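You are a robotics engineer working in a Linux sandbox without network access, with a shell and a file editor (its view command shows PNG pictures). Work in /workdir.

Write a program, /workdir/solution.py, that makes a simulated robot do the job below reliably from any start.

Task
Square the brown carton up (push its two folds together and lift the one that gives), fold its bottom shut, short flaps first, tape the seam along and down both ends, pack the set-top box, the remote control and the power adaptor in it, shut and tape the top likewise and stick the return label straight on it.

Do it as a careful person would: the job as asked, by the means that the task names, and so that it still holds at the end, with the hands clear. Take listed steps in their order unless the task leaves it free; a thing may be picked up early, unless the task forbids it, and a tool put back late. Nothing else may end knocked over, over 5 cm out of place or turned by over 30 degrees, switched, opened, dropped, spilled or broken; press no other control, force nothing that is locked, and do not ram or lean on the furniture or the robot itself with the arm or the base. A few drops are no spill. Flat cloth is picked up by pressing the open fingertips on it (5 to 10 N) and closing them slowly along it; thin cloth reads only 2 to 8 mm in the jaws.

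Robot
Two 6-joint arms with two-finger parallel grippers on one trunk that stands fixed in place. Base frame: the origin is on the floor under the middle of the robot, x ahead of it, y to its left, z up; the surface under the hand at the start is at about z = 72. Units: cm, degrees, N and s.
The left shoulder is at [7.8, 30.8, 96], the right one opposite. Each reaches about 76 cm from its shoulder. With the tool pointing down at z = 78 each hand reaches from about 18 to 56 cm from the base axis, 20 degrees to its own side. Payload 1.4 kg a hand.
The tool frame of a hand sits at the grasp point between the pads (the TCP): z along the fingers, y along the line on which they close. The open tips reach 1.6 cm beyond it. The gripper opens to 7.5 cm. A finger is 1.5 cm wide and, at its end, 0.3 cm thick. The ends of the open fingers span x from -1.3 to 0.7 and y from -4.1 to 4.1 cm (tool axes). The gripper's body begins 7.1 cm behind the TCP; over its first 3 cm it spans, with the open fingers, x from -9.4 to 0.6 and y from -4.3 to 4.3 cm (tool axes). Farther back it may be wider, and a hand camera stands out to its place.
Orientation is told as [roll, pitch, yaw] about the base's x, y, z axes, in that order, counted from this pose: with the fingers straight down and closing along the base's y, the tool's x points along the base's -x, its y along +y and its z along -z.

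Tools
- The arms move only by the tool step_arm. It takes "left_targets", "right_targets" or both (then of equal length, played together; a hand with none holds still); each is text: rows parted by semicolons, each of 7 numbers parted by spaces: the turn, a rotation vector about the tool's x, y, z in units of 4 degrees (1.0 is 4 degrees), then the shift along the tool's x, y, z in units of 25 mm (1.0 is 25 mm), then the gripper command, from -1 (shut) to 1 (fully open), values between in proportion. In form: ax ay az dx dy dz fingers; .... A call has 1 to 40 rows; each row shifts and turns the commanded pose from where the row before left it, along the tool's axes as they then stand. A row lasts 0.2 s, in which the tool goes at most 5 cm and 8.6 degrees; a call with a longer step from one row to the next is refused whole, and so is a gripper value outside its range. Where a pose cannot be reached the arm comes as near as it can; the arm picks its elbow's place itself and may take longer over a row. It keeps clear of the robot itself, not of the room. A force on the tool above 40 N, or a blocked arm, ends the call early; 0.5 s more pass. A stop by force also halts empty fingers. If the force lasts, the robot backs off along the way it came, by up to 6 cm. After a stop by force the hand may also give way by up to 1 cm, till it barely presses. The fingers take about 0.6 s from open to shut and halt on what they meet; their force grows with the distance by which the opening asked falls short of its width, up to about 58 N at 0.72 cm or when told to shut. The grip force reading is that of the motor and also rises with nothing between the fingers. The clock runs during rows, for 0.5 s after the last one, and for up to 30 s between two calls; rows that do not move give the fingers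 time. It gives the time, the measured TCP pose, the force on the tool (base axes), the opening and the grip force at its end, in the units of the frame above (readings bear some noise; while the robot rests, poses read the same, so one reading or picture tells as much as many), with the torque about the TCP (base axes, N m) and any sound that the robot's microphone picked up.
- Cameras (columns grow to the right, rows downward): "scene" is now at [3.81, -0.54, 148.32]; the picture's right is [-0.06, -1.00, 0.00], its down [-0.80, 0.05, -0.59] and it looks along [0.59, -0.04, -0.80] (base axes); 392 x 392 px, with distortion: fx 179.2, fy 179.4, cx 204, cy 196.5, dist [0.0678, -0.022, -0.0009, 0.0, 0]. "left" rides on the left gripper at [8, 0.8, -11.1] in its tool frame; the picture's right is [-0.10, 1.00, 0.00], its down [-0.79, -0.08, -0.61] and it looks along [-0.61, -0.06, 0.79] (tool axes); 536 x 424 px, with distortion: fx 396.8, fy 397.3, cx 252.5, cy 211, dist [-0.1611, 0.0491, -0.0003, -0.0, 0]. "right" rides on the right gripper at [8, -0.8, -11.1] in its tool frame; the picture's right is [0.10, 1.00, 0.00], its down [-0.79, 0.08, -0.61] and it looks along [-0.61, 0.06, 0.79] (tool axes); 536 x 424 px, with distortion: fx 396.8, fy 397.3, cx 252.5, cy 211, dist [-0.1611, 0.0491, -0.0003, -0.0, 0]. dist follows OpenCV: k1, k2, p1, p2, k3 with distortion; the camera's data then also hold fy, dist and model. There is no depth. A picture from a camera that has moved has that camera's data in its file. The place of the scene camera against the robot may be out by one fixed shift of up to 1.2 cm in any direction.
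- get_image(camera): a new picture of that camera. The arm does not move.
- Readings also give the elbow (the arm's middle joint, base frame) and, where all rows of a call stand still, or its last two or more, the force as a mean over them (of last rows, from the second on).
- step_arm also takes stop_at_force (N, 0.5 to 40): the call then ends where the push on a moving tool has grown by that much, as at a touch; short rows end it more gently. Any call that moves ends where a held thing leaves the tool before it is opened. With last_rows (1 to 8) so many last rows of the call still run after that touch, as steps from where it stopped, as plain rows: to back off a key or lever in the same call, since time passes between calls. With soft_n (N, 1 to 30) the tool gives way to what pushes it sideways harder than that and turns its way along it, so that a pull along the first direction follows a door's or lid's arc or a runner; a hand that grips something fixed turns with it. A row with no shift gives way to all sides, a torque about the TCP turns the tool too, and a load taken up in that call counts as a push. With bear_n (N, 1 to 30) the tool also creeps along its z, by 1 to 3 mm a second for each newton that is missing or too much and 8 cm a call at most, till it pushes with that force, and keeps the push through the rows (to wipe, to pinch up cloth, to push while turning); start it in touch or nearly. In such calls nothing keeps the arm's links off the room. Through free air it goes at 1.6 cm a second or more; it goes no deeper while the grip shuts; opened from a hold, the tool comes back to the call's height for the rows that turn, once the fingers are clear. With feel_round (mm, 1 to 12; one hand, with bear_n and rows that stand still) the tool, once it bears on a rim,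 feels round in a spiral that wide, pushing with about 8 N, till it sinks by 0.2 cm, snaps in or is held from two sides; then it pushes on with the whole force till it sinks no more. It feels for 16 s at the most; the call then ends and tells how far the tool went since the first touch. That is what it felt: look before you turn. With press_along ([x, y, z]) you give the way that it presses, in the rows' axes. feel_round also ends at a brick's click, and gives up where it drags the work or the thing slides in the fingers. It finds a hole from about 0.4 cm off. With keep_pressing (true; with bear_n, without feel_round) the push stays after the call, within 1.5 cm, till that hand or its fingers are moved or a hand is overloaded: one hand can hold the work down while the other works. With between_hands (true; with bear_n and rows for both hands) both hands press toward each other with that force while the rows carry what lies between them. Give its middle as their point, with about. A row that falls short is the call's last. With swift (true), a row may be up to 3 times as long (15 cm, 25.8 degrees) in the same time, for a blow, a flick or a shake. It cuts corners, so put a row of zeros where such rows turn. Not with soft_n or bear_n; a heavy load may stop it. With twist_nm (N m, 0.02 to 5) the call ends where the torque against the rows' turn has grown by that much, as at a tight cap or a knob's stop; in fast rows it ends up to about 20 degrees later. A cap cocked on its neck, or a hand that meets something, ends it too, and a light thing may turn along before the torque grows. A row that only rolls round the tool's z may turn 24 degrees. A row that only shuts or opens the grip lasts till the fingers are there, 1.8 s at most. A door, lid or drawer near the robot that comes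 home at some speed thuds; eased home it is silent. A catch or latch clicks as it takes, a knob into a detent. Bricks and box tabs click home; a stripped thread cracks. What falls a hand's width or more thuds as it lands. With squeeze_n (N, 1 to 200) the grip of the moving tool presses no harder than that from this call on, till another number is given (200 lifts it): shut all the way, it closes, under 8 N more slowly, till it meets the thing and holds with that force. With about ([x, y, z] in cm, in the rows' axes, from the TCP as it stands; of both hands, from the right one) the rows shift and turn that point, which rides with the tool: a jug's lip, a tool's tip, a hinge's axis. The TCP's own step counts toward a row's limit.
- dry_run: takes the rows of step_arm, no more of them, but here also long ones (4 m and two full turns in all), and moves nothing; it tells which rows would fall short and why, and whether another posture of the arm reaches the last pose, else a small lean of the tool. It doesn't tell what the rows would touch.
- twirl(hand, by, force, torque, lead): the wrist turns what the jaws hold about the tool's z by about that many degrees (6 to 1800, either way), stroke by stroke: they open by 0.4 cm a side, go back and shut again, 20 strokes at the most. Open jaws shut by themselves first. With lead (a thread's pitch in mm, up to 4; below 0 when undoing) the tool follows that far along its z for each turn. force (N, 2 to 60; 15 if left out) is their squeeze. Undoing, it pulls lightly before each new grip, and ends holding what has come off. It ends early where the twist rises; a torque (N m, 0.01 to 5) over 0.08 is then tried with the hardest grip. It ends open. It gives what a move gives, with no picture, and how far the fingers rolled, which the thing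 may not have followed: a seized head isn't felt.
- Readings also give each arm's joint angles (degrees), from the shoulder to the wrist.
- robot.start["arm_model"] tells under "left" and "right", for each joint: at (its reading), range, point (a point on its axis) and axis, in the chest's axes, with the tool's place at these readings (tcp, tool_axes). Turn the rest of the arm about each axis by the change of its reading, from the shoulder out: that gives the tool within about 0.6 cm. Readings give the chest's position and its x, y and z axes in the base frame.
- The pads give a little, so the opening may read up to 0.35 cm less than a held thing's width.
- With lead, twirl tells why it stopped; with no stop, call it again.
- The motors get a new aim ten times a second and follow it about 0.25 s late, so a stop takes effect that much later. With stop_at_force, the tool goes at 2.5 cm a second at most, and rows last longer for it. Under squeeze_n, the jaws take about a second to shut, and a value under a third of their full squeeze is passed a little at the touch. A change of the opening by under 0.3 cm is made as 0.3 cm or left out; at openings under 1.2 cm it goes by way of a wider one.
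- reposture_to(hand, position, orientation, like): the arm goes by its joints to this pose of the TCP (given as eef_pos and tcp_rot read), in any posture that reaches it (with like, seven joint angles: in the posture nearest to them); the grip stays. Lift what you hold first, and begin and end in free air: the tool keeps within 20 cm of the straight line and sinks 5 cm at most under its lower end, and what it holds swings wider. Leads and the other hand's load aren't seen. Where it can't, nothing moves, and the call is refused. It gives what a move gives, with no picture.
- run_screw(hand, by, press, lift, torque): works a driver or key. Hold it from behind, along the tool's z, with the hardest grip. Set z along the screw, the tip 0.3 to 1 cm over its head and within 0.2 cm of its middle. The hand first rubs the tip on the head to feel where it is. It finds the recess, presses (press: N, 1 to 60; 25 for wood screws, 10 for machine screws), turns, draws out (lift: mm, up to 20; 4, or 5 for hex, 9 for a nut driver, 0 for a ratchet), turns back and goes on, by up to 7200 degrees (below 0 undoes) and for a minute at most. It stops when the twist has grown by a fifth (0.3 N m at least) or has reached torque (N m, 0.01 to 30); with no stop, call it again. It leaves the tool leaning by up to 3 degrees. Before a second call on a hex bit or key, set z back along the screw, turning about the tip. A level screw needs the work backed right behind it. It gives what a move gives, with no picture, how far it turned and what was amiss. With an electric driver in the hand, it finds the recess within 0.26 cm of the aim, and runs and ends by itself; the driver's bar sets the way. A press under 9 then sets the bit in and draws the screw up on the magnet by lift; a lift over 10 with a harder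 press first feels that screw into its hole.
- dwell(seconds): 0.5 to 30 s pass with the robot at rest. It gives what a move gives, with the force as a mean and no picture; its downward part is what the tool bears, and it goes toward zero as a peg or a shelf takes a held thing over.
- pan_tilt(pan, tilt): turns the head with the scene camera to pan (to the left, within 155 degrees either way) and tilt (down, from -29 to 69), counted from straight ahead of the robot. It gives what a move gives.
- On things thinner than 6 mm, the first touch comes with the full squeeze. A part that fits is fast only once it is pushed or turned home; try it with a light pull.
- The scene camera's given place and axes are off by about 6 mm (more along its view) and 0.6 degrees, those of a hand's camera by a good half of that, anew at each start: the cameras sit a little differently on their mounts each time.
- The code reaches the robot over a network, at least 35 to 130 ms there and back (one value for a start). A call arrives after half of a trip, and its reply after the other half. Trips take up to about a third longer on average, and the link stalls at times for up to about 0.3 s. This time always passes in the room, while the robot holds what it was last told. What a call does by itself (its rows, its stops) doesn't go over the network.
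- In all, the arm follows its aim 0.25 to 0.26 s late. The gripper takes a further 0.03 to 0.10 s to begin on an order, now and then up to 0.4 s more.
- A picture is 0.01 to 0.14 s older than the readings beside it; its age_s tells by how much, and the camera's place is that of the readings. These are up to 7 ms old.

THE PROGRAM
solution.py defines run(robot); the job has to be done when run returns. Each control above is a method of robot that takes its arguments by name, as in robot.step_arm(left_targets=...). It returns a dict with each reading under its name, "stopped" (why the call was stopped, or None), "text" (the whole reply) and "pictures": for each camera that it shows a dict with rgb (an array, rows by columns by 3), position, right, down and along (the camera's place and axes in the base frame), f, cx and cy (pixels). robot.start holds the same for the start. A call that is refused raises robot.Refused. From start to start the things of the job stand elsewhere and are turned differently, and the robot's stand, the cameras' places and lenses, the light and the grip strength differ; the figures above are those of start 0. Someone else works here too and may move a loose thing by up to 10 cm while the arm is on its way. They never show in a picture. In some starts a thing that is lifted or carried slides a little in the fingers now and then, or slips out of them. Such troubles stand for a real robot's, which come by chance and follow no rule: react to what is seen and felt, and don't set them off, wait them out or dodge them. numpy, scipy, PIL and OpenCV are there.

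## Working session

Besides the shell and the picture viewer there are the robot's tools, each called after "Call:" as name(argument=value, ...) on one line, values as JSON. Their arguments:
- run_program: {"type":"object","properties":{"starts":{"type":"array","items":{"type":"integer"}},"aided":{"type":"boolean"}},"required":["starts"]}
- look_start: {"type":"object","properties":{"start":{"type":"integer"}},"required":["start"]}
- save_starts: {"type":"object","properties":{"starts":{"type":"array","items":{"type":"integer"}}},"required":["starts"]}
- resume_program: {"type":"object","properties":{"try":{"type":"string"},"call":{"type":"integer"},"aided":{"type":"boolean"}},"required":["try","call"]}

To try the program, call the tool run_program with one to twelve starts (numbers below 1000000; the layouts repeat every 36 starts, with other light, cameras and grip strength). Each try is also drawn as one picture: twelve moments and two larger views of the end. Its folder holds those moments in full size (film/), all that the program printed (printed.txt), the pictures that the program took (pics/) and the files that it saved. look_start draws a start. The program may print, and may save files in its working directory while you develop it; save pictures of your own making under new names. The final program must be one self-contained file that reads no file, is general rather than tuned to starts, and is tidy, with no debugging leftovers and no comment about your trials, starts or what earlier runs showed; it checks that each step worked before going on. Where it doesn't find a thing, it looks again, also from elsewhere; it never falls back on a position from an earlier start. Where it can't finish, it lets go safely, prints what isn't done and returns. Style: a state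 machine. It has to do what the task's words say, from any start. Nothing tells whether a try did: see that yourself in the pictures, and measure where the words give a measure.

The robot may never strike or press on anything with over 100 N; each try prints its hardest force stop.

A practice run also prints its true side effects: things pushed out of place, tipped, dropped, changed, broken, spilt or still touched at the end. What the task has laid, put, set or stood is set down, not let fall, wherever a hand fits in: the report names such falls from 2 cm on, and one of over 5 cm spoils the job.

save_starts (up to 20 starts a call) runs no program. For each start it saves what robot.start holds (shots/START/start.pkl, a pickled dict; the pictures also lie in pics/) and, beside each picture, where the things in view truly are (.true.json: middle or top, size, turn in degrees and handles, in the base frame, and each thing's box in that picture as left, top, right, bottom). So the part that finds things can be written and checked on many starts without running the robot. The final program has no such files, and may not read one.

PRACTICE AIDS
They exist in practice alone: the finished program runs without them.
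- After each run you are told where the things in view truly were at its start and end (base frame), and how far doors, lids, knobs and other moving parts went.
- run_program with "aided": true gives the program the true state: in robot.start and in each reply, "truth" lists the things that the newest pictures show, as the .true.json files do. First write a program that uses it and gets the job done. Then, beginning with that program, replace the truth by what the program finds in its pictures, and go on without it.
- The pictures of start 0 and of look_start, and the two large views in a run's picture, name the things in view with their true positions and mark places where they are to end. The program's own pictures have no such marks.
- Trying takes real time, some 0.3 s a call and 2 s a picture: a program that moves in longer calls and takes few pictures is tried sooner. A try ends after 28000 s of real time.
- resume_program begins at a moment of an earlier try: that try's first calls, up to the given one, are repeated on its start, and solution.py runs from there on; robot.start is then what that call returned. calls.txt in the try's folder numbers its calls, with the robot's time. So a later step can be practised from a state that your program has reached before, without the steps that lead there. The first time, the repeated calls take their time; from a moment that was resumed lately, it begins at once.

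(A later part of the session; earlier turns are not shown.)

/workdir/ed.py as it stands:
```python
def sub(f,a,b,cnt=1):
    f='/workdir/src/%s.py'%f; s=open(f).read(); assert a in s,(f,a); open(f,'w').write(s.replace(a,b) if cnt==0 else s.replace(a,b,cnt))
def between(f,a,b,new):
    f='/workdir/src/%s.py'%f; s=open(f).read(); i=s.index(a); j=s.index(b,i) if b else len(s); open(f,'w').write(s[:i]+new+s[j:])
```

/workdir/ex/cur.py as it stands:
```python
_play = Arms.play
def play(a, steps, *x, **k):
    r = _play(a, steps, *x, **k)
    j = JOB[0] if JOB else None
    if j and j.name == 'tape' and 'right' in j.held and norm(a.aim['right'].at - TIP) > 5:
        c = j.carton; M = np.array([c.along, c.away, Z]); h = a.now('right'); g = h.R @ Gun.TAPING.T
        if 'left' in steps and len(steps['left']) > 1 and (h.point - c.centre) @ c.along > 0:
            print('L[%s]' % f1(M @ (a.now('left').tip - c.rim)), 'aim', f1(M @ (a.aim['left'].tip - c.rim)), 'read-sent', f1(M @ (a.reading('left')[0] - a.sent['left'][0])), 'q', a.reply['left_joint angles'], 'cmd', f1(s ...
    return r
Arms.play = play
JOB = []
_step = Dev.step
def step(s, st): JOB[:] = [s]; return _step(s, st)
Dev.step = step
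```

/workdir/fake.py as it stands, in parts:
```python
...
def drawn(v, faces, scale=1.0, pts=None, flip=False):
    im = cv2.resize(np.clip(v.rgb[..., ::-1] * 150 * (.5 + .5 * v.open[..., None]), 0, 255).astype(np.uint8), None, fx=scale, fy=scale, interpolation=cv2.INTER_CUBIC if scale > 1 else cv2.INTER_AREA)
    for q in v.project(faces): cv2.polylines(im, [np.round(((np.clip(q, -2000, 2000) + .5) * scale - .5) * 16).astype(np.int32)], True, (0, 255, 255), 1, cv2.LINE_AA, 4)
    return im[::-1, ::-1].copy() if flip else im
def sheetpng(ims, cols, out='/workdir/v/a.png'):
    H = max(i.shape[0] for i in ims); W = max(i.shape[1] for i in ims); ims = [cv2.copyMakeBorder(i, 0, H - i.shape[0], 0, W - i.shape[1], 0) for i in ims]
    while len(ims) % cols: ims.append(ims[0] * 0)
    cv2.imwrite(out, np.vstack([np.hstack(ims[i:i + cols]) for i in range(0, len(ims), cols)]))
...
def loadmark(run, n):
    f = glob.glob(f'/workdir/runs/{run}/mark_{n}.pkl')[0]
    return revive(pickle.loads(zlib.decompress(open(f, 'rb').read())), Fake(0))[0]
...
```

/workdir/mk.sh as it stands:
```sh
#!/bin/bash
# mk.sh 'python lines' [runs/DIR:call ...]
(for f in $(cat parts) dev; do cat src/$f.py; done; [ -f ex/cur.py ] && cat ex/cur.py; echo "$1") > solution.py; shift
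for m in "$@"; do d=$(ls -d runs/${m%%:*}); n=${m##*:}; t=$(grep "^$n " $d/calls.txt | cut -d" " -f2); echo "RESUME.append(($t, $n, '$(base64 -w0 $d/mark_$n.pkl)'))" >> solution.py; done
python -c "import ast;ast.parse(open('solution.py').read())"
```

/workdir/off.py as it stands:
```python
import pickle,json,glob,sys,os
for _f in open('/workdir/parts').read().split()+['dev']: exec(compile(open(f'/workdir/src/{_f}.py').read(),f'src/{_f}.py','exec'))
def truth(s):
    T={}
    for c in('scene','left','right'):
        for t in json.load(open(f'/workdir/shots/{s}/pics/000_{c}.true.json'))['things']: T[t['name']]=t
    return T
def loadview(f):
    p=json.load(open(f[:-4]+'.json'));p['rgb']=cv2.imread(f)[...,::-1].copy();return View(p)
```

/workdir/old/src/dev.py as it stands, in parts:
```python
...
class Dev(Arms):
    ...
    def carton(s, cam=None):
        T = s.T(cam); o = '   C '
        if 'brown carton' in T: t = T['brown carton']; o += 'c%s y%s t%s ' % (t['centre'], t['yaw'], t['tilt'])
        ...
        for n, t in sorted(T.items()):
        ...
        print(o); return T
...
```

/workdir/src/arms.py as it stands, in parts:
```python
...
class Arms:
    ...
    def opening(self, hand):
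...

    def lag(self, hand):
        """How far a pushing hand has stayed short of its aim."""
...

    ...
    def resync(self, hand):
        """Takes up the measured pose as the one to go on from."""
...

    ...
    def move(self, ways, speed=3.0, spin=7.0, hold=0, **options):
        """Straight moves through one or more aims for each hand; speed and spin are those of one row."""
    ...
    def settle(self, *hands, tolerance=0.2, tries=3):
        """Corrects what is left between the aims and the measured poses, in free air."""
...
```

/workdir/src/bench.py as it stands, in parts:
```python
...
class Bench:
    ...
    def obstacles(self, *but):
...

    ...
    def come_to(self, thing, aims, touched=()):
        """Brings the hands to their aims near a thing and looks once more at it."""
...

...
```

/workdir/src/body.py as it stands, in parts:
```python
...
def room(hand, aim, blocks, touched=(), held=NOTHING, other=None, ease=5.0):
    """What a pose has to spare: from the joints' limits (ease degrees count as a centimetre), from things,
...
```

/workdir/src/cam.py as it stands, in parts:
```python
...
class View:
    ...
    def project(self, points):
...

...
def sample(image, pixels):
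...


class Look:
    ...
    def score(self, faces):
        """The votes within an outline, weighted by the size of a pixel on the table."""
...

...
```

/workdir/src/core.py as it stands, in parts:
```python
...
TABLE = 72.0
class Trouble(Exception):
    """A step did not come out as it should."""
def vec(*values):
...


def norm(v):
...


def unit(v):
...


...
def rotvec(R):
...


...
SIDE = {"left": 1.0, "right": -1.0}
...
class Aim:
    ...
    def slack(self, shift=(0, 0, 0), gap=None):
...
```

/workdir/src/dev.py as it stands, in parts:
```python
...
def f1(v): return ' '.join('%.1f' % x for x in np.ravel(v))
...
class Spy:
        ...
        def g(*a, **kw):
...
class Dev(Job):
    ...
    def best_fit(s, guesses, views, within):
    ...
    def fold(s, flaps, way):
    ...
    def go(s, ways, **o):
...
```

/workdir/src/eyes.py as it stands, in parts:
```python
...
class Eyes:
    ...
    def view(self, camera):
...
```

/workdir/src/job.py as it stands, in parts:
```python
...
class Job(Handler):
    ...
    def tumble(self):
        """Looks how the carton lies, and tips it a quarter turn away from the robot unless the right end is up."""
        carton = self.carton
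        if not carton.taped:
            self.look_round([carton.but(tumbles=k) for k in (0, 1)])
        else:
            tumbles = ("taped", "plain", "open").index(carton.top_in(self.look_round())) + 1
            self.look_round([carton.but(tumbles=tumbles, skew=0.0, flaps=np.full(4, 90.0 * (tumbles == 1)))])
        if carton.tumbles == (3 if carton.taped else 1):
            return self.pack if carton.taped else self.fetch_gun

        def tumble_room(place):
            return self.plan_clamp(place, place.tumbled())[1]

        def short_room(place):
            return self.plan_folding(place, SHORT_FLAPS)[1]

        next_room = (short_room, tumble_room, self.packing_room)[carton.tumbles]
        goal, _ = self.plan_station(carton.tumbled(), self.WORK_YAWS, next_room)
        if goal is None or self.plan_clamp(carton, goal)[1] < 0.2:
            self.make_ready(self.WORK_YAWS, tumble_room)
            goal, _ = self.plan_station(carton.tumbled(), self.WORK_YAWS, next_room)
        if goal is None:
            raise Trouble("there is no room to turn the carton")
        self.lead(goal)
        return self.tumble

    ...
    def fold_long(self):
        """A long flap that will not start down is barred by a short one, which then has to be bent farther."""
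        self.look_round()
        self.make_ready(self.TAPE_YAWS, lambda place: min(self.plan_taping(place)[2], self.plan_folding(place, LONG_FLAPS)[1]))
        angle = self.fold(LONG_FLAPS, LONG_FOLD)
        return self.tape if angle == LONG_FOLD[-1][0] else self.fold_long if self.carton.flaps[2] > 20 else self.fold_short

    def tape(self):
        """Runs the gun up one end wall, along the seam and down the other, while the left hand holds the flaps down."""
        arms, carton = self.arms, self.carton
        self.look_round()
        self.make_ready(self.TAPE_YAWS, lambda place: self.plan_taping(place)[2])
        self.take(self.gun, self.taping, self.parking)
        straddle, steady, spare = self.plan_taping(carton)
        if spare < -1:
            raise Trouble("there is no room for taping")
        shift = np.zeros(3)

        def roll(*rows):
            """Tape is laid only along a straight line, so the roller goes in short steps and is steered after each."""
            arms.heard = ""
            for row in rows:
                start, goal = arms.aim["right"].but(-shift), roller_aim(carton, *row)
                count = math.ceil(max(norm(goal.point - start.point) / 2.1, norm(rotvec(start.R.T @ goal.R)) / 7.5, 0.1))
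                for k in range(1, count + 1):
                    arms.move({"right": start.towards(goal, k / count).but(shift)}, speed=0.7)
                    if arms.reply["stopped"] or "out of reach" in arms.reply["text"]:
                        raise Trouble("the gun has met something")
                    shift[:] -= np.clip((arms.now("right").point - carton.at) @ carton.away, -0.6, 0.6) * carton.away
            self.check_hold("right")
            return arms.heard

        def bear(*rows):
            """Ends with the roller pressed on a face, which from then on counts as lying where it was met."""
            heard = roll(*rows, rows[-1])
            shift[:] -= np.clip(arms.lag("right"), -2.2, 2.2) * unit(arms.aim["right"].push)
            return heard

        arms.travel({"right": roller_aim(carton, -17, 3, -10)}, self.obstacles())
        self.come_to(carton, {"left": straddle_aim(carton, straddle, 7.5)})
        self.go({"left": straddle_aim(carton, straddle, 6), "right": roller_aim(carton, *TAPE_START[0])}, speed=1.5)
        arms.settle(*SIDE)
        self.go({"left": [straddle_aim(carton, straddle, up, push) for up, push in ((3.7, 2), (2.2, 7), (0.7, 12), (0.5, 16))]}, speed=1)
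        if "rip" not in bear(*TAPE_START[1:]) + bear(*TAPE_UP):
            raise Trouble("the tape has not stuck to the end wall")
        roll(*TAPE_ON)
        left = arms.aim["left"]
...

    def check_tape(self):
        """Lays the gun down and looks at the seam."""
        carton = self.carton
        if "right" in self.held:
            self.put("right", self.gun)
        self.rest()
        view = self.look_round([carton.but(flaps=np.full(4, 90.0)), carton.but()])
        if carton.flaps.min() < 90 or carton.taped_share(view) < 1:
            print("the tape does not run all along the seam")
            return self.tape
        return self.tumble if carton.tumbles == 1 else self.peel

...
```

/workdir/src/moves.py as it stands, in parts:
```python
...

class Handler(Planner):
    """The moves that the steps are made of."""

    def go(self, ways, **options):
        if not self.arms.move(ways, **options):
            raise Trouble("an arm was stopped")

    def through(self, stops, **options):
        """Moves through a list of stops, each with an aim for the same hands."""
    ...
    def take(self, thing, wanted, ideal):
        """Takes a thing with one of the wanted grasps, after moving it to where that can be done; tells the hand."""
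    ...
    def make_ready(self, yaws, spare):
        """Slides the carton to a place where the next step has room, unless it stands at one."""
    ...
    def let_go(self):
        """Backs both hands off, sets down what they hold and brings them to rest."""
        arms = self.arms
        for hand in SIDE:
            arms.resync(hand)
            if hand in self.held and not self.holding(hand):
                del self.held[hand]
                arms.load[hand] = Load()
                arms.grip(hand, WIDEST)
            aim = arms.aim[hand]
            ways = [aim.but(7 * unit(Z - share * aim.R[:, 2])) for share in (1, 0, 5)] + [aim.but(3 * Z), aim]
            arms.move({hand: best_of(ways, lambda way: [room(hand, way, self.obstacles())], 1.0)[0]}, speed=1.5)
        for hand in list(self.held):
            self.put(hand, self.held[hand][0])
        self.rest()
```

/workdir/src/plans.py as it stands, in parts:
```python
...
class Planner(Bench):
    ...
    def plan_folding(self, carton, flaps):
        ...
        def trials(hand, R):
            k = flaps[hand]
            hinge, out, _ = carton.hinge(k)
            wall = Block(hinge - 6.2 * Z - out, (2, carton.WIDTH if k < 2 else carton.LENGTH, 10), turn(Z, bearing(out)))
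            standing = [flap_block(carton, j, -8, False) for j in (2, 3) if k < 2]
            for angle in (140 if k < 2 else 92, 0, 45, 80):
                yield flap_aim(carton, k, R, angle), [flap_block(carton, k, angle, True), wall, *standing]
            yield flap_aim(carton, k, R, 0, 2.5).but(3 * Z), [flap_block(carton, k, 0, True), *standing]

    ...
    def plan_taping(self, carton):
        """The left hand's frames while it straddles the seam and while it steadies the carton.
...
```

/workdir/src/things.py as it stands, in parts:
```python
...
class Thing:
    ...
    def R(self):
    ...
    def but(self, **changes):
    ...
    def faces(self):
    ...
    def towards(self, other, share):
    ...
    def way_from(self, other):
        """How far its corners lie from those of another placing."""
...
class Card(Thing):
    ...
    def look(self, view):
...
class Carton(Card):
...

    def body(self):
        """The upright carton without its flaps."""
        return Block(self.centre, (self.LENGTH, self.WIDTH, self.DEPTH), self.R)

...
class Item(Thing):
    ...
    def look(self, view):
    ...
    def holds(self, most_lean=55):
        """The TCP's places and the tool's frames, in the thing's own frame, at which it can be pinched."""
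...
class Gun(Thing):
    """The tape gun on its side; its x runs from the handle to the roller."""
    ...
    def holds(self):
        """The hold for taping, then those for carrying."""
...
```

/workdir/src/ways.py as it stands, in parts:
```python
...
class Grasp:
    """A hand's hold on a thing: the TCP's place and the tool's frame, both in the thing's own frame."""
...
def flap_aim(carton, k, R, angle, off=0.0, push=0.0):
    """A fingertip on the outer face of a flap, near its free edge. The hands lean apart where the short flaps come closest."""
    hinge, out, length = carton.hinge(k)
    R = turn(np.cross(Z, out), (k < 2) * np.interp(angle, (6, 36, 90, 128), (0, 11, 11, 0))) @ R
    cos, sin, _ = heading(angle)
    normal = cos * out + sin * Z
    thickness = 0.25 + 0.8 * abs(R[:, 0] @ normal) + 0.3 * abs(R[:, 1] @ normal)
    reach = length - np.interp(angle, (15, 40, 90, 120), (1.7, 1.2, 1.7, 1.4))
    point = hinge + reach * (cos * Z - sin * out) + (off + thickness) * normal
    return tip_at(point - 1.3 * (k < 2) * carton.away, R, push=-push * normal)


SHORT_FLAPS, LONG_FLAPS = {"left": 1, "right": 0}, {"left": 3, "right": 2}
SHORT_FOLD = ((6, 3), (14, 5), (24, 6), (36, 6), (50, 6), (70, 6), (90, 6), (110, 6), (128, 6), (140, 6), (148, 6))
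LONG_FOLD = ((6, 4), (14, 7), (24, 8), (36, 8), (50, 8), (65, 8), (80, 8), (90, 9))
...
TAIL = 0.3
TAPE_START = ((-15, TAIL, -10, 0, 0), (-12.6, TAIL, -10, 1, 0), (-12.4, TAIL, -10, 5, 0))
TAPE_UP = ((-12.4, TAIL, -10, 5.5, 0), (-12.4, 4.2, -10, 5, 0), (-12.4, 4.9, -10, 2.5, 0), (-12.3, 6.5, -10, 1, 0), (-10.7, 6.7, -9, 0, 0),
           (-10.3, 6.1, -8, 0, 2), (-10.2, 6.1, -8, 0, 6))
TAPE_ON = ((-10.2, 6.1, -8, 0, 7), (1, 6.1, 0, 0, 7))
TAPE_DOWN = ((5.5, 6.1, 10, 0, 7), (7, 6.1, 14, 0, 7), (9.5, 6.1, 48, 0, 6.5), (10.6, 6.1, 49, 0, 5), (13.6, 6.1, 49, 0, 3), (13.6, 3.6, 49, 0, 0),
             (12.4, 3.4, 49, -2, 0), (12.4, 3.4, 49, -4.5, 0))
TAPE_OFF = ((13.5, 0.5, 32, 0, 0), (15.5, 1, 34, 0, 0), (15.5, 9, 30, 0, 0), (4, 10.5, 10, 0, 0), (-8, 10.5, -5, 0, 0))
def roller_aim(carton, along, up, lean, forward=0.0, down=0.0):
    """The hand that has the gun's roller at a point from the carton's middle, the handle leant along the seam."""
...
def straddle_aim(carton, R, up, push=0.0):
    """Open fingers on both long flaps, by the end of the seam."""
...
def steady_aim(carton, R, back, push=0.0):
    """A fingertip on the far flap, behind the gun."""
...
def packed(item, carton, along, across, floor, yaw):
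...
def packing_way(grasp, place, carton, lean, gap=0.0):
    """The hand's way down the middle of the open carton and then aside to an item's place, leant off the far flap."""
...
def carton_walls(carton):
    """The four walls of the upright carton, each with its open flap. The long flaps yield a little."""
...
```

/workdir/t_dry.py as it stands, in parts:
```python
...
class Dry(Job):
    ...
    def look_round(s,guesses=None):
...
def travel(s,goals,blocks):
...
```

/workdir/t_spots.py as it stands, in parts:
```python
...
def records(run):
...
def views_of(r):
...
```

```bash
cd /workdir && for s in 5 6; do grep -v "arm can" runs/125_start$s/printed.txt | tail -n +16 | cut -c1-150 | head -14; echo; done; grep -n "def score" -A22 src/cam.py; grep -n "def agreement" -A10 src/cam.py; cat t_spots.py | head -40
```

```text
pack: the power adaptor has been moved
434 pack: T3 @46,-17,93 e[0.8 0.5 0.2 -1.1] w92/90 f-,-0,-,0 set[1.1 -3.4 2.1 4] rem[-2.0 3.8 1.7 3]
482 pack: T3 @46,-17,92 e[0.7 0.3 0.2 -2.1] w92/90 f-0,-0,-1,-0 set[1.2 -3.3 2.1 5] rem[-1.8 3.9 1.7 4] pow[-0.7 -1.8 5.0 -89]
513 pack: T3 @46,-17,92 e[0.7 0.4 0.2 -2.1] w92/90 f-,-0,-,-0 set[1.2 -3.3 2.1 5] rem[-1.8 3.9 1.7 4] pow[-0.7 -1.8 5.0 -89]
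lag-0.2>148 514 fold_short: T3 @46,-17,93 e[0.9 0.3 0.2 -2.0] w92/90 f-,90,-,-0
lag-0.0>90 541 fold_long: T3 @45,-16,134 e[-2.8 -3.2 0.2 -5.1] w91/90 f-,-,-,7
tape: the tape has not stuck to the end wall
578 tape: T3 @48,-12,138 e[0.2 1.6 0.2 3.9] w91/90 f-,-,-,6
tape: the tape has not stuck to the end wall
  #678 left  rm can: row 19 (row 19: joint 4 at its end (1 is at the shou
letting go: an arm was stopped on its way
628 tape: T3 @49,-14,134 e[0.1 0.7 0.2 3.6] w91/90 f-,-,-,5
tape: the tape has not stuck to the end wall
678 tape: T3 @49,-15,131 e[-0.1 0.0 0.2 1.7] w91/90 f-,-,-,5

388 pack: T3 @44,-15,98 e[0.6 0.1 0.2 1.6] w88/90 f-2,-0,-2,1 set[-2.1 -3.0 2.1 1] rem[0.5 3.7 1.7 0]
435 pack: T3 @44,-15,98 e[0.4 0.0 0.2 1.5] w88/90 f-2,-0,-2,0 set[-2.1 -2.8 2.0 1] rem[0.5 3.8 1.7 0] pow[-0.5 -3.4 4.9 -89]
484 pack: T3 @44,-15,98 e[0.4 0.1 0.2 1.5] w88/90 f-,-0,-,0 set[-2.1 -2.8 2.0 1] rem[0.5 3.8 1.7 0] pow[-0.5 -3.4 4.9 -89]
lag-0.2>148 485 fold_short: T3 @44,-15,98 e[0.2 0.0 0.2 1.6] w88/90 f-,85,-,1
lag-0.1>90 510 fold_long: T3 @45,-16,137 e[-3.2 -4.7 0.2 -9.1] w88/90 f-,-,-,1
tape: the carton has been moved
544 tape: T3 @47,-15,169 e[0.5 -0.1 0.2 0.7] w88/90 f92,-,-,1
tape: the carton is out of reach
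577 tape: T3 @47,-15,168 e[0.3 -0.1 0.2 -0.1] w88/90 f92,-,-,1
tape: the carton is out of reach
581 tape: T3 @47,-15,168 e[0.3 -0.1 0.2 -0.1] w88/90 f92,-,-,1
tape: the carton is out of reach
585 tape: T3 @47,-15,168 e[0.3 -0.1 0.2 -0.1] w88/90 f92,-,-,1
tape: the carton is out of reach

107:    def score(self, faces):
108-        """The votes within an outline, weighted by the size of a pixel on the table."""
109-        return float(self.votes[self.cover(faces)].sum() * ((self.view.at[2] - TABLE) / self.view.focal[0]) ** 2)
110-
111-    def agreement(self, faces):
112-        """Which share of an outline is in sight, and how well it is filled by the thing and only just."""
113-        inside = self.cover(faces)
114-        width = 2 * max(2, round(0.08 * math.sqrt(inside.sum()))) + 1
115-        ring = (cv2.dilate(inside.astype(np.uint8), np.ones((width, width))) > 0) & ~inside & self.view.open
116-        seen = inside & self.view.open
117-        filled = self.likeness[seen].sum() / (seen.sum() + self.likeness[ring].sum() + 1)
118-        return seen.sum() / (inside.sum() + 1), float(filled)
119-
120-    def edges(self, faces, reach, shares):
121-        """For points on the outline of faces (camera axes): which are usable, their normals and the edge's pixels."""
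122-        view = self.view
123-        points = edge_points(faces, shares)
124-        pixels = view.pixels(points)
125-        along = view.pixels(points + 0.01 * (np.roll(faces, -1, 1) - faces)[:, :, None]) - pixels
126-        normals = along[..., ::-1] * (1, -1) / (np.linalg.norm(along, axis=-1, keepdims=True) + 1e-9)
127-        inward = view.pixels(points + 0.01 * (faces.mean(1)[:, None, None] - points)) - pixels
128-        normals *= -np.sign((normals * inward).sum(-1, keepdims=True))
129-        pixels, normals = pixels.reshape(-1, 2), normals.reshape(-1, 2)
111:    def agreement(self, faces):
112-        """Which share of an outline is in sight, and how well it is filled by the thing and only just."""
113-        inside = self.cover(faces)
114-        width = 2 * max(2, round(0.08 * math.sqrt(inside.sum()))) + 1
115-        ring = (cv2.dilate(inside.astype(np.uint8), np.ones((width, width))) > 0) & ~inside & self.view.open
116-        seen = inside & self.view.open
117-        filled = self.likeness[seen].sum() / (seen.sum() + self.likeness[ring].sum() + 1)
118-        return seen.sum() / (inside.sum() + 1), float(filled)
119-
120-    def edges(self, faces, reach, shares):
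121-        """For points on the outline of faces (camera axes): which are usable, their normals and the edge's pixels."""
from fake import *
NAMES={'tape gun':'blue tape gun','label feeder':'return label','label':'return label'}
def records(run):
    n,S=pickle.load(open(f'runs/{run}/spots.pkl','rb')); pics=sorted(glob.glob(f'runs/{run}/pics/*.png'),key=lambda f:int(os.path.basename(f).split('_')[0]))
    for b in S:
        r=revive(pickle.loads(zlib.decompress(b)),None); r['pics']=pics[-n:] if n else []; r['run']=run; yield r
def views_of(r):
    out=[]
    for shot,at,R,op,col in r['views']:
        v=loadview(r['pics'][shot]); v.at,v.R=at,R; v.open=np.unpackbits(op)[:v.open.size].reshape(v.open.shape)>0; v.balance(col); out.append(v)
    return out
def error(r,t=None):
    t=t or r['found']; T=r['T']
    try:
        if isinstance(t,FlatCarton):
            q=T['brown carton inside']; d=t.at-vec(*q['top'])-4.2*heading(q['yaw']+90)-7.5*heading(q['yaw']); y=wrap(t.yaw-q['yaw'],180)
        elif isinstance(t,Carton):
            c,u,v,w=frame(T); d=t.centre-c; y=wrap(t.yaw-bearing(u),180)
        elif isinstance(t,Gun):
            q=T['blue tape gun']; d=t.at-vec(*q['centre']); y=wrap(t.yaw-q['yaw'],180)
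        else:
            q=T[NAMES.get(t.name,t.name)]; d=t.at-vec(*q['centre']); y=wrap(t.yaw-q['yaw']-90*isinstance(t,Label),180)
    except Exception: return None
    d=level(d)-r['gauge']; return np.r_[(t.R.T@d)[:2],y]
if __name__=='__main__':
    lim=float(sys.argv[1]); by=collections.defaultdict(list)
    for run in sys.argv[2:]:
        for k,r in enumerate(records(run)):
            e=error(r)
            if e is None or r['state']=='survey': continue
            t=r['found']; key=(t.name[:7]+str(getattr(t,'tumbles','')),'far' if len(r['views'])==1 else 'near')
            if r['quality']>=0.5: by[key].append(e)
            if key[1]=='near' and (norm(e[:2])>lim or abs(e[2])>4*lim) or r['quality']<0.5: print(run,k,r['n'],r['state'],*key,f1(e),'q%.2f'%r['quality'])
    for key,E in sorted(by.items()): E=np.array(E); print(*key,len(E),'mean',f1(E.mean(0)),'sd',f1(E.std(0)),'max',f1(np.abs(E).max(0)))
```

```bash
cd /workdir && cat > t_long.py <<'EOF'
from t_spots import *
ims=[]
for run in sys.argv[1:]:
    last=None
    for r in records(run):
        if r['state']=='tape' and isinstance(r['found'],Carton) and len(r['views'])==1 and last!='tape':
            vs=views_of(r); g=r['guesses'][0]
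            b=object.__new__(Bench); b.table=r['table']
            out=[]
            for near,far in ((53,53),(0,53),(53,0),(0,0),(90,90)):
                t,q=b.best_fit([g.but(flaps=vec(88,88,near,far))],vs,14); L=t.look(vs[0])
                out.append('%d/%.2f'%(L.score(t.faces()),q))
                if near==far==53: t0=t
            T=r['T']; print(run,r['n'],g.tumbles,[T.get('brown carton %s %s flap'%(n,'bottom' if g.tumbles<2 else 'top'),{}).get('now') for n in ('front','back')],*out,'moved %.1f'%t0.way_from(g.but(flaps=t0.flaps)))
            px=vs[0].project(t0.rim).round().astype(int); im=drawn(vs[0],t0.faces()[:0].reshape(0,4,3),3); ims.append(im[max(0,px[1]*3-100):px[1]*3+130,px[0]*3-115:px[0]*3+115])
        last=r['state']
sheetpng(ims[:15],5)
EOF
python t_long.py 122_start0 122_start3 125_start1 125_start2 125_start4 125_start5 125_start6 125_start7
```

```text
122_start0 201 1 [53.3, 53.3] 399/0.88 385/0.85 335/0.76 331/0.74 408/0.90 moved 1.3
122_start0 561 3 [None, 53.3] 288/0.87 290/0.87 240/0.77 238/0.77 296/0.89 moved 1.3
122_start3 207 1 [53.3, None] 381/0.86 366/0.83 325/0.77 316/0.75 403/0.90 moved 1.8
122_start3 587 3 [None, 53.3] 290/0.87 290/0.87 236/0.76 237/0.76 299/0.89 moved 1.1
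125_start1 196 1 [53.3, 53.3] 410/0.86 386/0.83 355/0.75 329/0.73 411/0.88 moved 1.2
125_start1 511 3 [None, 53.3] 291/0.87 287/0.86 230/0.75 231/0.75 295/0.88 moved 0.4
125_start2 200 1 [53.3, None] 397/0.87 385/0.83 318/0.75 317/0.73 404/0.88 moved 1.9
125_start2 514 3 [None, 53.3] 270/0.84 270/0.84 224/0.73 225/0.73 280/0.86 moved 0.7
125_start2 608 3 [None, None] 353/0.83 351/0.82 290/0.74 293/0.75 360/0.84 moved 7.3
125_start4 204 1 [53.3, None] 386/0.87 373/0.84 326/0.77 316/0.75 400/0.89 moved 1.9
125_start5 204 1 [53.3, 53.2] 384/0.87 363/0.83 328/0.78 309/0.74 399/0.89 moved 1.6
125_start5 579 3 [None, 7.1] 227/0.80 231/0.80 179/0.70 188/0.71 242/0.83 moved 5.1
125_start5 845 3 [38.0, None] 270/0.79 256/0.76 260/0.77 240/0.74 266/0.77 moved 0.1
125_start6 216 1 [53.3, None] 406/0.87 396/0.85 346/0.77 333/0.76 421/0.90 moved 1.3
125_start6 545 3 [None, 0.9] 190/0.75 193/0.76 149/0.65 154/0.66 203/0.78 moved 7.9
125_start7 231 1 [53.3, None] 392/0.87 372/0.83 323/0.76 317/0.74 404/0.89 moved 1.5
125_start7 334 1 [None, None] 135/0.55 105/0.51 121/0.52 92/0.49 171/0.59 moved 0.2
```

View /workdir/v/a.png

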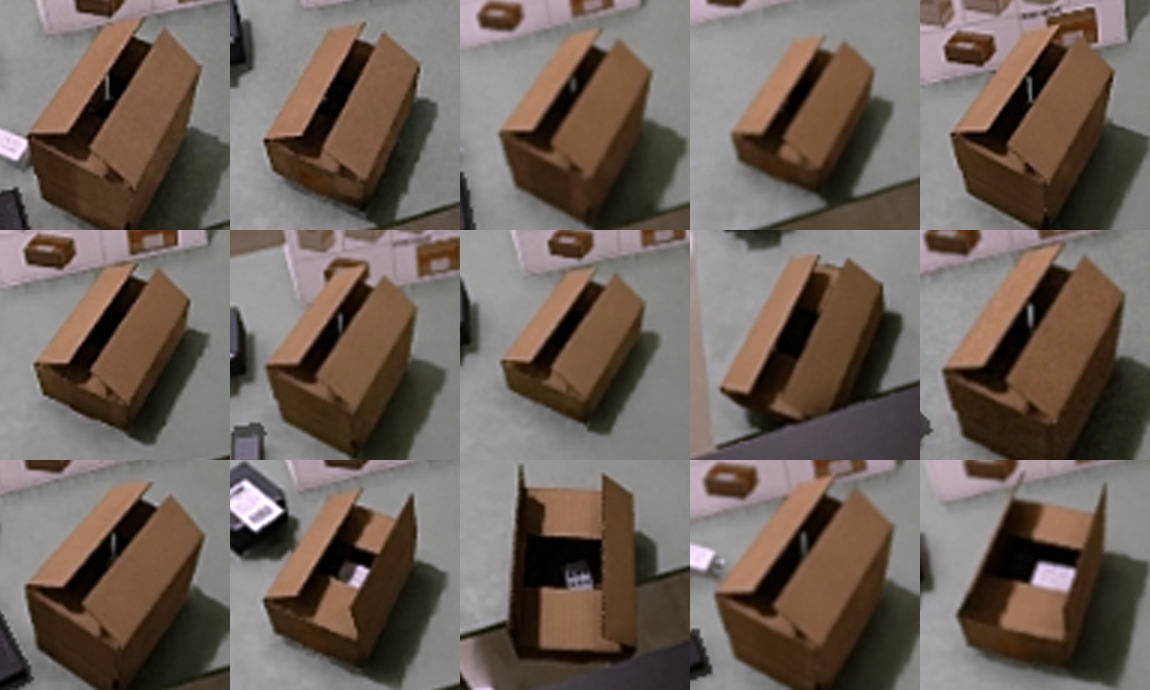

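```bash
cd /workdir && cat > /tmp/e.py <<'EOF'
from ed import *
sub('ways','(128, 6), (140, 6), (148, 6))','(128, 6), (140, 6), (150, 6), (157, 6))')
sub('ways','np.interp(angle, (6, 36, 90, 128), (0, 11, 11, 0))','np.interp(angle, (6, 36, 90, 128, 157), (0, 11, 11, 0, -11))')
sub('plans','for angle in (140 if k < 2 else 92, 0, 45, 80):','for angle in (145 if k < 2 else 92, 0, 45, 80):')
sub('things','''    def body(self):''','''    def roofed_in(self, view):
        """Whether both long flaps lean in over the gap between the short ones."""
        spots = [[self.rim + along * self.along + side * 3.6 * self.away + 3.1 * Z for along in (1, 2, 3)] for side in (-1, 1)]
        pixels = view.project(np.array(spots))
        return np.median(sample(self.look(view).likeness * (view.light > 0.2), pixels), 1).min() > 0.5

    def body(self):''')
between('job','''        angle = self.fold(LONG_FLAPS, LONG_FOLD)''','''    def tape(self)''','''        carton = self.carton
        self.fold(LONG_FLAPS, LONG_FOLD)
        before = carton.but()
        if carton.roofed_in(self.look_round()) and carton.way_from(before) < 4:
            return self.tape
        print("a long flap does not go down")
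        carton.flaps = carton.flaps * (1, 1, 0, 0)
        return self.fold_short

''')
sub('job','''        arms, carton = self.arms, self.carton
        self.look_round()
        self.make_ready(self.TAPE_YAWS, lambda place: self.plan_taping(place)[2])
''','''        arms, carton = self.arms, self.carton
        self.make_ready(self.TAPE_YAWS, lambda place: self.plan_taping(place)[2])
''')
EOF
python - < /tmp/e.py && ./mk.sh "" && cat > t_long.py <<'EOF'
from t_spots import *
for run in sys.argv[1:]:
    last=None
    for r in records(run):
        if r['state'] in ('tape','fold_long') and isinstance(r['found'],Carton) and len(r['views'])==1 and last!=r['state']:
            v=views_of(r)[0]; c=r['found']
            spots = [[c.rim + along * c.along + side * 3.6 * c.away + 3.1 * Z for along in (1, 2, 3)] for side in (-1, 1)]; px=v.project(np.array(spots))
            print(run,r['n'],r['state'],c.tumbles,c.roofed_in(v), np.median(sample(c.look(v).likeness,px),1), np.median(sample(v.light,px),1))
        last=r['state']
EOF
python t_long.py 122_start0 122_start3 125_start1 125_start2 125_start4 125_start5 125_start6 125_start7
```

```text
122_start0 166 fold_long 1 False [0.61 1.  ] [0.02 0.13]
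122_start0 201 tape 1 True [1. 1.] [0.65 0.84]
122_start0 525 fold_long 3 False [0. 1.] [1.35 0.18]
122_start0 561 tape 3 True [1. 1.] [0.65 0.86]
122_start3 170 fold_long 1 False [1. 1.] [0.03 0.13]
122_start3 207 tape 1 True [1. 1.] [0.62 0.9 ]
122_start3 552 fold_long 3 False [0. 1.] [1.4  0.11]
122_start3 587 tape 3 True [1. 1.] [0.6  0.93]
125_start1 161 fold_long 1 False [1. 1.] [0.03 0.13]
125_start1 196 tape 1 True [1. 1.] [0.61 0.88]
125_start1 471 fold_long 3 False [0. 1.] [1.48 0.17]
125_start1 511 tape 3 True [1. 1.] [0.61 0.92]
125_start2 162 fold_long 1 False [1. 1.] [0.04 0.12]
125_start2 200 tape 1 True [1. 1.] [0.64 0.88]
125_start2 473 fold_long 3 False [0. 1.] [1.19 0.14]
125_start2 514 tape 3 True [1. 1.] [0.61 0.91]
125_start2 608 tape 3 True [1. 1.] [0.51 0.89]
125_start4 169 fold_long 1 False [1. 1.] [0.03 0.11]
125_start4 204 tape 1 True [1. 1.] [0.59 0.9 ]
125_start5 165 fold_long 1 False [1. 1.] [0.03 0.1 ]
125_start5 204 tape 1 True [1. 1.] [0.6  0.87]
125_start5 542 fold_long 3 False [0. 1.] [1.09 0.14]
125_start5 579 tape 3 False [0. 1.] [1.09 0.92]
125_start5 845 tape 3 False [1. 0.] [0.36 0.01]
125_start6 180 fold_long 1 False [1. 1.] [0.04 0.13]
125_start6 216 tape 1 True [1. 1.] [0.63 0.9 ]
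125_start6 511 fold_long 3 False [0. 1.] [1.36 0.16]
125_start6 545 tape 3 False [0.   0.49] [0.97 0.01]
125_start7 196 fold_long 1 False [1. 1.] [0.04 0.13]
125_start7 231 tape 1 True [1. 1.] [0.6  0.87]
125_start7 334 tape 1 True [1. 1.] [0.84 0.83]
```

```bash
cd /workdir && cat > /tmp/e.py <<'EOF'
from ed import *
sub('things','(view.light > 0.2), pixels','(view.light > 0.3), pixels')
between('job','''    def tape(self):''','''    def check_tape(self)''','''    def tape(self):
        """Runs the gun up one end wall, along the seam and down the other, while the left hand holds the flaps down."""
        arms, carton = self.arms, self.carton
        self.make_ready(self.TAPE_YAWS, lambda place: self.plan_taping(place)[2])
        self.take(self.gun, self.taping, self.parking)
        straddle, steady, spare = self.plan_taping(carton)
        if spare < -1:
            raise Trouble("there is no room for taping")
        arms.travel({"right": roller_aim(carton, -17, 3, -10)}, self.obstacles())
        self.come_to(carton, {"left": straddle_aim(carton, straddle, 7.5)})
        self.go({"left": straddle_aim(carton, straddle, 6), "right": roller_aim(carton, *TAPE_START[0])}, speed=1.5)
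        arms.settle(*SIDE)
        self.go({"left": [straddle_aim(carton, straddle, up, push) for up, push in ((3.7, 2), (2.2, 7), (0.7, 12), (0.5, 16))]}, speed=1)
        roller = Roller(arms, carton)
        try:
            roller.start()
            left = arms.aim["left"]
            self.go({"left": [left.slack(), left.slack(3 * Z + 2 * carton.along, 0)]}, speed=1)
            arms.travel({"left": steady_aim(carton, steady, 5)}, self.obstacles(carton) + [carton.body()])
            roller.roll(TAPE_DOWN[0])
            self.go({"left": steady_aim(carton, steady, 2)}, speed=1.5)
            arms.settle("left")
            self.go({"left": steady_aim(carton, steady, 0, 16)}, speed=1)
            roller.finish()
        except Trouble:
            roller.tear_off()
            raise
        arms.move({"left": [steady_aim(carton, steady, 0), steady_aim(carton, steady, 5)]}, speed=1)
        arms.move({"right": [roller.aim(row) for row in TAPE_OFF[2:]]}, speed=1.5)
        return self.check_tape

''')
sub('moves','''class Handler(Planner):''','''class Roller:
    """Leads the roller of the gun in the right hand round the carton, and learns on the way where the faces lie."""

    def __init__(self, arms, carton):
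        self.arms, self.carton, self.shift = arms, carton, np.zeros(3)

    def aim(self, row):
        return roller_aim(self.carton, *row).but(self.shift)

    def roll(self, *rows):
        """Tape is laid only along a straight line, so the roller is steered after each short step; tells what was heard."""
        arms, carton = self.arms, self.carton
        arms.heard = ""
        for row in rows:
            start, goal = arms.aim["right"].but(-self.shift), roller_aim(carton, *row)
            count = math.ceil(max(norm(goal.point - start.point) / 2.1, norm(rotvec(start.R.T @ goal.R)) / 7.5, 0.1))
            for k in range(1, count + 1):
                arrived = arms.move({"right": start.towards(goal, k / count).but(self.shift)}, speed=0.7)
                point = arms.now("right").point
                if not arrived or norm(self.shift) > 5 or abs((arms.aim["right"].point - point) @ carton.along) > 3.8:
                    raise Trouble("the gun has met something")
                self.shift = self.shift - np.clip((point - carton.at) @ carton.away, -0.6, 0.6) * carton.away
        if abs(arms.opening("right") - Gun.width) > 0.8:
            raise Trouble("the tape gun has slipped")
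        return arms.heard

    def bear(self, *rows):
        """Ends with the roller pressed on a face, which from then on counts as lying where it was met."""
        heard = self.roll(*rows, rows[-1])
        self.shift = self.shift - np.clip(self.arms.lag("right"), -2.2, 2.2) * unit(self.arms.aim["right"].push)
        return heard

    def start(self):
        """Sticks the tape's end to the far wall and lays it up to the middle of the seam."""
        if "rip" not in self.bear(*TAPE_START[1:]) + self.bear(*TAPE_UP):
            raise Trouble("the tape has not stuck to the end wall")
        self.roll(*TAPE_ON)

    def finish(self):
        """Lays the tape on and down the near wall, and cuts it by rocking the gun onto its blade."""
        self.bear(*TAPE_DOWN[1:])
        up = TAPE_DOWN[-1][1]
        for _ in range(6):
            rest = self.arms.now("right").point[2] - self.shift[2] - self.carton.height - TAIL
            if rest < 0.3:
                break
            up -= min(0.7 * rest + 0.1, 1.2)
            self.roll((12.4, up, 49, -4.5, 1))
        if not any("snap" in self.roll((12.4, up, lean, -4, 1)) for lean in (42, 36, 29, 21)):
            print("the blade was not heard to cut")
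        self.arms.move({"right": [self.aim(row) for row in TAPE_OFF[:2]]}, speed=0.7)

    def tear_off(self):
        """Draws the gun aside till the tape parts."""
        carton, now = self.carton, self.arms.now("right")
        clear = now.slack(np.sign((now.point - carton.at) @ carton.along) * 2 * carton.along + 2 * Z, 0)
        self.arms.move({"right": [clear, clear.but(4 * Z - 12 * carton.away)]}, speed=1.5)


class Handler(Planner):''')
sub('moves','''            arms.resync(hand)
            if hand in self.held''','''            arms.aim[hand] = arms.now(hand).but(gap=arms.gap[hand])
            if hand in self.held''')
EOF
python - < /tmp/e.py && rm ex/cur.py; ./mk.sh "MOST_TROUBLES=1; STOP_AT=['peel','tumble']" 125_start5:514 125_start6:485
```

```text
(no output)
```

Call:
resume_program(try="125_start6", call=485, aided=true)

```text
start 6: the program ran to its end; ended at 985 s after 65 calls; force stops 0; side effects: none; picture: runs/135_start6/film.png
truly, at the start (base frame, cm): brown carton middle [44.0, -8.7, 72.2], turned -90.0 degrees; set-top box middle [44.8, 8.5, 73.4], turned 93.0 degrees; brown carton inside top [39.8, -8.7, 79.8], turned -90.0 degrees; remote control middle [44.5, 18.3, 73.0], turned 3.0 degrees; power adaptor middle [61.4, -0.2, 73.5], turned -126.0 degrees; return label middle [58.8, 12.8, 79.5], turned -90.0 degrees; brown carton front bottom flap middle [35.4, -8.7, 72.2], turned to 0.0 degrees (shut 90.0, open 0.0); brown carton back bottom flap middle [35.4, -23.7, 73.1], turned to 0.0 degrees (shut 90.0, open 0.0); brown carton left bottom flap middle [35.8, -5.2, 72.8], turned to 0.0 degrees (shut 90.0, open 0.0); brown carton back wall middle [44.0, -23.7, 73.1], turned to 178.0 degrees (shut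 90.0, open 0.0); brown carton left wall middle [44.0, -5.2, 72.8], turned to 2.0 degrees (shut 90.0, open 0.0); brown carton left top flap middle [52.2, -5.2, 72.8], turned to 0.0 degrees (shut 90.0, open 0.0); brown carton front top flap middle [52.6, -8.7, 72.2], turned to 0.0 degrees (shut 90.0, open 0.0); brown carton back top flap middle [52.6, -23.7, 73.1], turned to 0.0 degrees (shut 90.0, open 0.0); label feeder middle [62.1, 12.8, 75.7], turned -90.0 degrees
truly, at the end (base frame, cm): brown carton middle [52.4, -3.9, 77.0], turned -34.0 degrees; brown carton inside top [48.2, -10.3, 72.8], turned -34.0 degrees; blue tape gun middle [38.9, -53.6, 74.9], turned 11.0 degrees; brown carton back top flap middle [44.4, -16.6, 85.6], turned to 5.6 degrees (shut 90.0, open 0.0); brown carton back wall middle [44.2, -16.9, 77.0], turned to 91.6 degrees (shut 90.0, open 0.0)
truly, parts that move: brown carton front bottom flap turns from 90 (shut) to 0 (open) degrees: 0 at the start, 0 to 90.4 on the way, 89.9 at the end; brown carton back bottom flap turns from 90 (shut) to 0 (open) degrees: 0 at the start, 0 to 90.3 on the way, 90.1 at the end; brown carton left bottom flap turns from 90 (shut) to 0 (open) degrees: 0 at the start, 0 to 151.3 on the way, 89.7 at the end; brown carton back wall turns from 90 (shut) to 0 (open) degrees: 178 at the start, 45 to 178 on the way, 91.6 at the end; brown carton left wall turns from 90 (shut) to 0 (open) degrees: 2 at the start, 2 to 135 on the way, 88.4 at the end; brown carton left top flap turns from 90 (shut) to 0 (open) degrees: 0 at the start, -2.1 to 169.1 on the way, 102.9 at the end; brown carton front top flap turns from 90 (shut) to 0 (open) degrees: 0 at the start, -1.5 to 44.3 on the way, 28.4 at the end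; brown carton back top flap turns from 90 (shut) to 0 (open) degrees: 0 at the start, -0.9 to 21.3 on the way, 5.6 at the end
lag0.5>157 485 fold_short: T3 @44,-15,99 e[0.0 0.1 0.2 2.4] w88/90 f-,85,-,1
lag-0.1>90 a long flap does not go down
508 fold_long: T3 @49,-11,147 e[0.2 -0.0 0.2 1.5] w88/90 f-,-,-,6
fold_short: the carton is out of reach
544 fold_short: T3 @49,-11,148 e[0.2 -0.0 0.2 2.0] w88/90 f-,-,-,6
fold_short: the carton is out of reach
gave up
548 fold_short: T3 @48,-11,148 e[0.1 -0.0 0.2 2.0] w88/90 f-,-,-,6
Not done: shut and tape its top
```

```bash
cd /workdir && for f in runs/1[0-3]*/printed.txt; do l=$(grep -o "set\[[^]]*\] rem\[[^]]*\] pow\[[^]]*\]" $f | head -1); [ -n "$l" ] && echo $(dirname $f | cut -c6-) $l; done; cat > t_shift.py <<'EOF'
from fake import *
for m in sys.argv[1:]:
    d, n = m.split(':'); job = loadmark(d, int(n)); c = job.carton
    print(m, c.at[:2].round(1), round(c.yaw), [(t.name[:3], round((t.at - c.at) @ c.along, 1)) for t in job.items if t.floor > TABLE])
    item = job.items[0]
    for hold in item.holds(12):
        g = Grasp('right', *hold); row = []
        across, up, yaw, lean = item.berth
        blocks = job.obstacles(job.carton, item)[1:] + carton_walls(c)
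        for flip in (0, 180):
            for along in (-1.8, -1, 0, 1, 1.8):
                place = packed(item, c, along, across, TABLE + 0.7, flip)
                row.append(min(room('right', aim, blocks) for aim in packing_way(g, place, c, lean)))
        if max(row) > 0: print('   z', g.R[:, 2].round(2), 'x%+.0f' % g.R[0, 0], 'p', g.point.round(1), f1(row))
EOF
python t_shift.py 125_start6:485 125_start5:514 125_start2:447
```

```text
111_start4 set[2.2 -3.3 2.0 -4] rem[2.0 3.0 1.7 -3] pow[3.6 -2.8 5.0 1]
112_start4 set[2.1 -3.1 2.0 -4] rem[2.0 3.1 1.7 -4] pow[0.2 -2.4 4.9 -0]
114_start4 set[2.2 -2.9 2.0 -5] rem[1.9 3.4 1.7 -5] pow[-0.7 -1.1 4.8 89]
115_start0 set[-0.1 -3.2 2.1 1] rem[1.3 3.1 1.7 -1] pow[-0.5 -1.9 5.0 -87]
122_start0 set[-0.2 -3.4 2.1 3] rem[1.8 3.0 1.7 1] pow[-0.5 -1.6 5.0 -87]
122_start3 set[0.0 -3.2 2.1 2] rem[2.9 3.4 1.7 -3] pow[-0.5 -3.2 5.0 -90]
125_start1 set[-0.5 -2.3 2.1 1] rem[0.3 4.3 1.7 2] pow[-0.5 -3.1 5.0 90]
125_start2 set[0.3 -3.1 2.1 -0] rem[0.5 3.2 1.7 -0] pow[-0.6 -2.3 5.0 -88]
125_start5 set[1.2 -3.3 2.1 5] rem[-1.8 3.9 1.7 4] pow[-0.7 -1.8 5.0 -89]
125_start6 set[-2.1 -2.8 2.0 1] rem[0.5 3.8 1.7 0] pow[-0.5 -3.4 4.9 -89]
125_start6:485 [ 44.  -14.8] 98 [('set', np.float64(-2.1)), ('rem', np.float64(0.1)), ('pow', np.float64(-0.6))]
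   z [-0. -0. -1.] x+1 p [0.3 0.  2.4] -0.2 0.5 0.5 -0.1 -0.9 -1.0 -0.2 0.6 0.6 -0.2
   z [-0. -0. -1.] x-1 p [-0.3  0.   2.4] -0.9 -0.1 0.6 0.6 -0.2 -0.3 0.5 0.5 -0.1 -0.9
   z [-0.21 -0.   -0.98] x+1 p [0.5 0.  2.3] 0.1 -0.7 -1.7 -1.8 -1.0 -1.0 -1.8 -1.7 -0.7 0.1
   z [-0.21 -0.   -0.98] x-1 p [-0.1  0.   2.4] 0.6 0.0 -0.9 -1.8 -2.4 -2.4 -1.8 -0.9 0.0 0.5
   z [ 0.21  0.   -0.98] x+1 p [0.1 0.  2.4] -2.4 -1.8 -0.9 0.0 0.5 0.6 0.0 -0.9 -1.8 -2.4
   z [ 0.21  0.   -0.98] x-1 p [-0.5  0.   2.3] -1.0 -1.8 -1.7 -0.7 0.1 0.1 -0.7 -1.7 -1.8 -1.0
   z [-0.   -0.14 -0.99] x-1 p [-0.3  0.2  2.5] -0.9 -0.6 -0.6 -0.6 -0.6 -0.3 0.1 0.1 -0.1 -0.9
   z [-0.21 -0.14 -0.97] x+1 p [0.5 0.2 2.6] -0.4 -0.7 -1.7 -1.8 -1.0 -1.0 -1.8 -1.7 -0.7 0.1
   z [-0.21 -0.14 -0.97] x-1 p [-0.1  0.2  2.7] -0.9 -0.9 -0.9 -1.7 -2.3 -2.3 -1.7 -0.8 0.1 0.9
   z [ 0.    0.14 -0.99] x+1 p [ 0.3 -0.2  2.5] -0.3 0.1 0.1 -0.1 -0.9 -0.9 -0.6 -0.6 -0.6 -0.6
   z [ 0.21  0.14 -0.97] x+1 p [ 0.1 -0.2  2.7] -2.3 -1.7 -0.8 0.1 0.9 -0.9 -0.9 -0.9 -1.7 -2.3
   z [ 0.21  0.14 -0.97] x-1 p [-0.5 -0.2  2.6] -1.0 -1.8 -1.7 -0.7 0.1 -0.4 -0.7 -1.7 -1.8 -1.0
125_start5:514 [ 45.7 -17.2] 92 [('set', np.float64(2.2)), ('rem', np.float64(-1.5)), ('pow', np.float64(-0.6))]
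   z [-0. -0. -1.] x+1 p [0.3 0.  2.4] -0.2 0.5 0.5 -0.1 -0.9 -0.9 -0.1 0.6 0.6 -0.2
   z [-0. -0. -1.] x-1 p [-0.3  0.   2.4] -0.9 -0.1 0.6 0.6 -0.2 -0.3 0.5 0.5 -0.1 -0.9
   z [-0.21 -0.   -0.98] x+1 p [0.5 0.  2.3] 0.1 -0.7 -1.7 -1.8 -1.0 -1.0 -1.8 -1.7 -0.7 0.1
   z [-0.21 -0.   -0.98] x-1 p [-0.1  0.   2.4] 0.6 0.0 -0.9 -1.8 -2.4 -2.4 -1.8 -0.9 0.0 0.5
   z [ 0.21  0.   -0.98] x+1 p [0.1 0.  2.4] -2.4 -1.8 -0.9 0.0 0.5 0.6 0.0 -0.9 -1.8 -2.4
   z [ 0.21  0.   -0.98] x-1 p [-0.5  0.   2.3] -1.0 -1.8 -1.7 -0.7 0.1 0.1 -0.7 -1.7 -1.8 -1.0
   z [-0.21 -0.14 -0.97] x-1 p [-0.1  0.2  2.7] -0.9 -0.9 -0.9 -1.7 -2.3 -2.3 -1.7 -0.8 0.1 0.8
   z [ 0.21  0.14 -0.97] x+1 p [ 0.1 -0.2  2.7] -2.3 -1.7 -0.8 0.1 0.8 -0.9 -0.9 -0.9 -1.7 -2.3
125_start2:447 [ 43.1 -15.2] 97 [('set', np.float64(-0.0)), ('rem', np.float64(0.0)), ('pow', np.float64(-0.6))]
   z [-0. -0. -1.] x+1 p [0.3 0.  2.4] -0.2 0.5 0.5 -0.1 -0.9 -1.0 -0.2 0.6 0.6 -0.2
   z [-0. -0. -1.] x-1 p [-0.3  0.   2.4] -0.9 -0.1 0.6 0.6 -0.2 -0.3 0.5 0.5 -0.1 -0.9
   z [-0.21 -0.   -0.98] x+1 p [0.5 0.  2.3] 0.1 -0.7 -1.7 -1.8 -1.0 -1.0 -1.8 -1.7 -0.7 0.1
   z [-0.21 -0.   -0.98] x-1 p [-0.1  0.   2.4] 0.6 0.0 -0.9 -1.8 -2.4 -2.4 -1.8 -0.9 0.0 0.5
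   z [ 0.21  0.   -0.98] x+1 p [0.1 0.  2.4] -2.4 -1.8 -0.9 0.0 0.5 0.6 0.0 -0.9 -1.8 -2.4
   z [ 0.21  0.   -0.98] x-1 p [-0.5  0.   2.3] -1.0 -1.8 -1.7 -0.7 0.1 0.1 -0.7 -1.7 -1.8 -1.0
   z [-0.   -0.14 -0.99] x-1 p [-0.3  0.2  2.5] -0.9 -0.6 -0.6 -0.6 -0.6 -0.3 0.5 0.4 -0.1 -0.9
   z [-0.21 -0.14 -0.97] x+1 p [0.5 0.2 2.6] -0.4 -0.7 -1.7 -1.8 -1.0 -1.0 -1.8 -1.7 -0.7 0.1
   z [-0.21 -0.14 -0.97] x-1 p [-0.1  0.2  2.7] -0.9 -0.9 -0.9 -1.7 -2.3 -2.3 -1.7 -0.8 0.1 0.9
   z [ 0.    0.14 -0.99] x+1 p [ 0.3 -0.2  2.5] -0.3 0.5 0.4 -0.1 -0.9 -0.9 -0.6 -0.6 -0.6 -0.6
   z [ 0.21  0.14 -0.97] x+1 p [ 0.1 -0.2  2.7] -2.3 -1.7 -0.8 0.1 0.9 -0.9 -0.9 -0.9 -1.7 -2.3
   z [ 0.21  0.14 -0.97] x-1 p [-0.5 -0.2  2.6] -1.0 -1.8 -1.7 -0.7 0.1 -0.4 -0.7 -1.7 -1.8 -1.0
```

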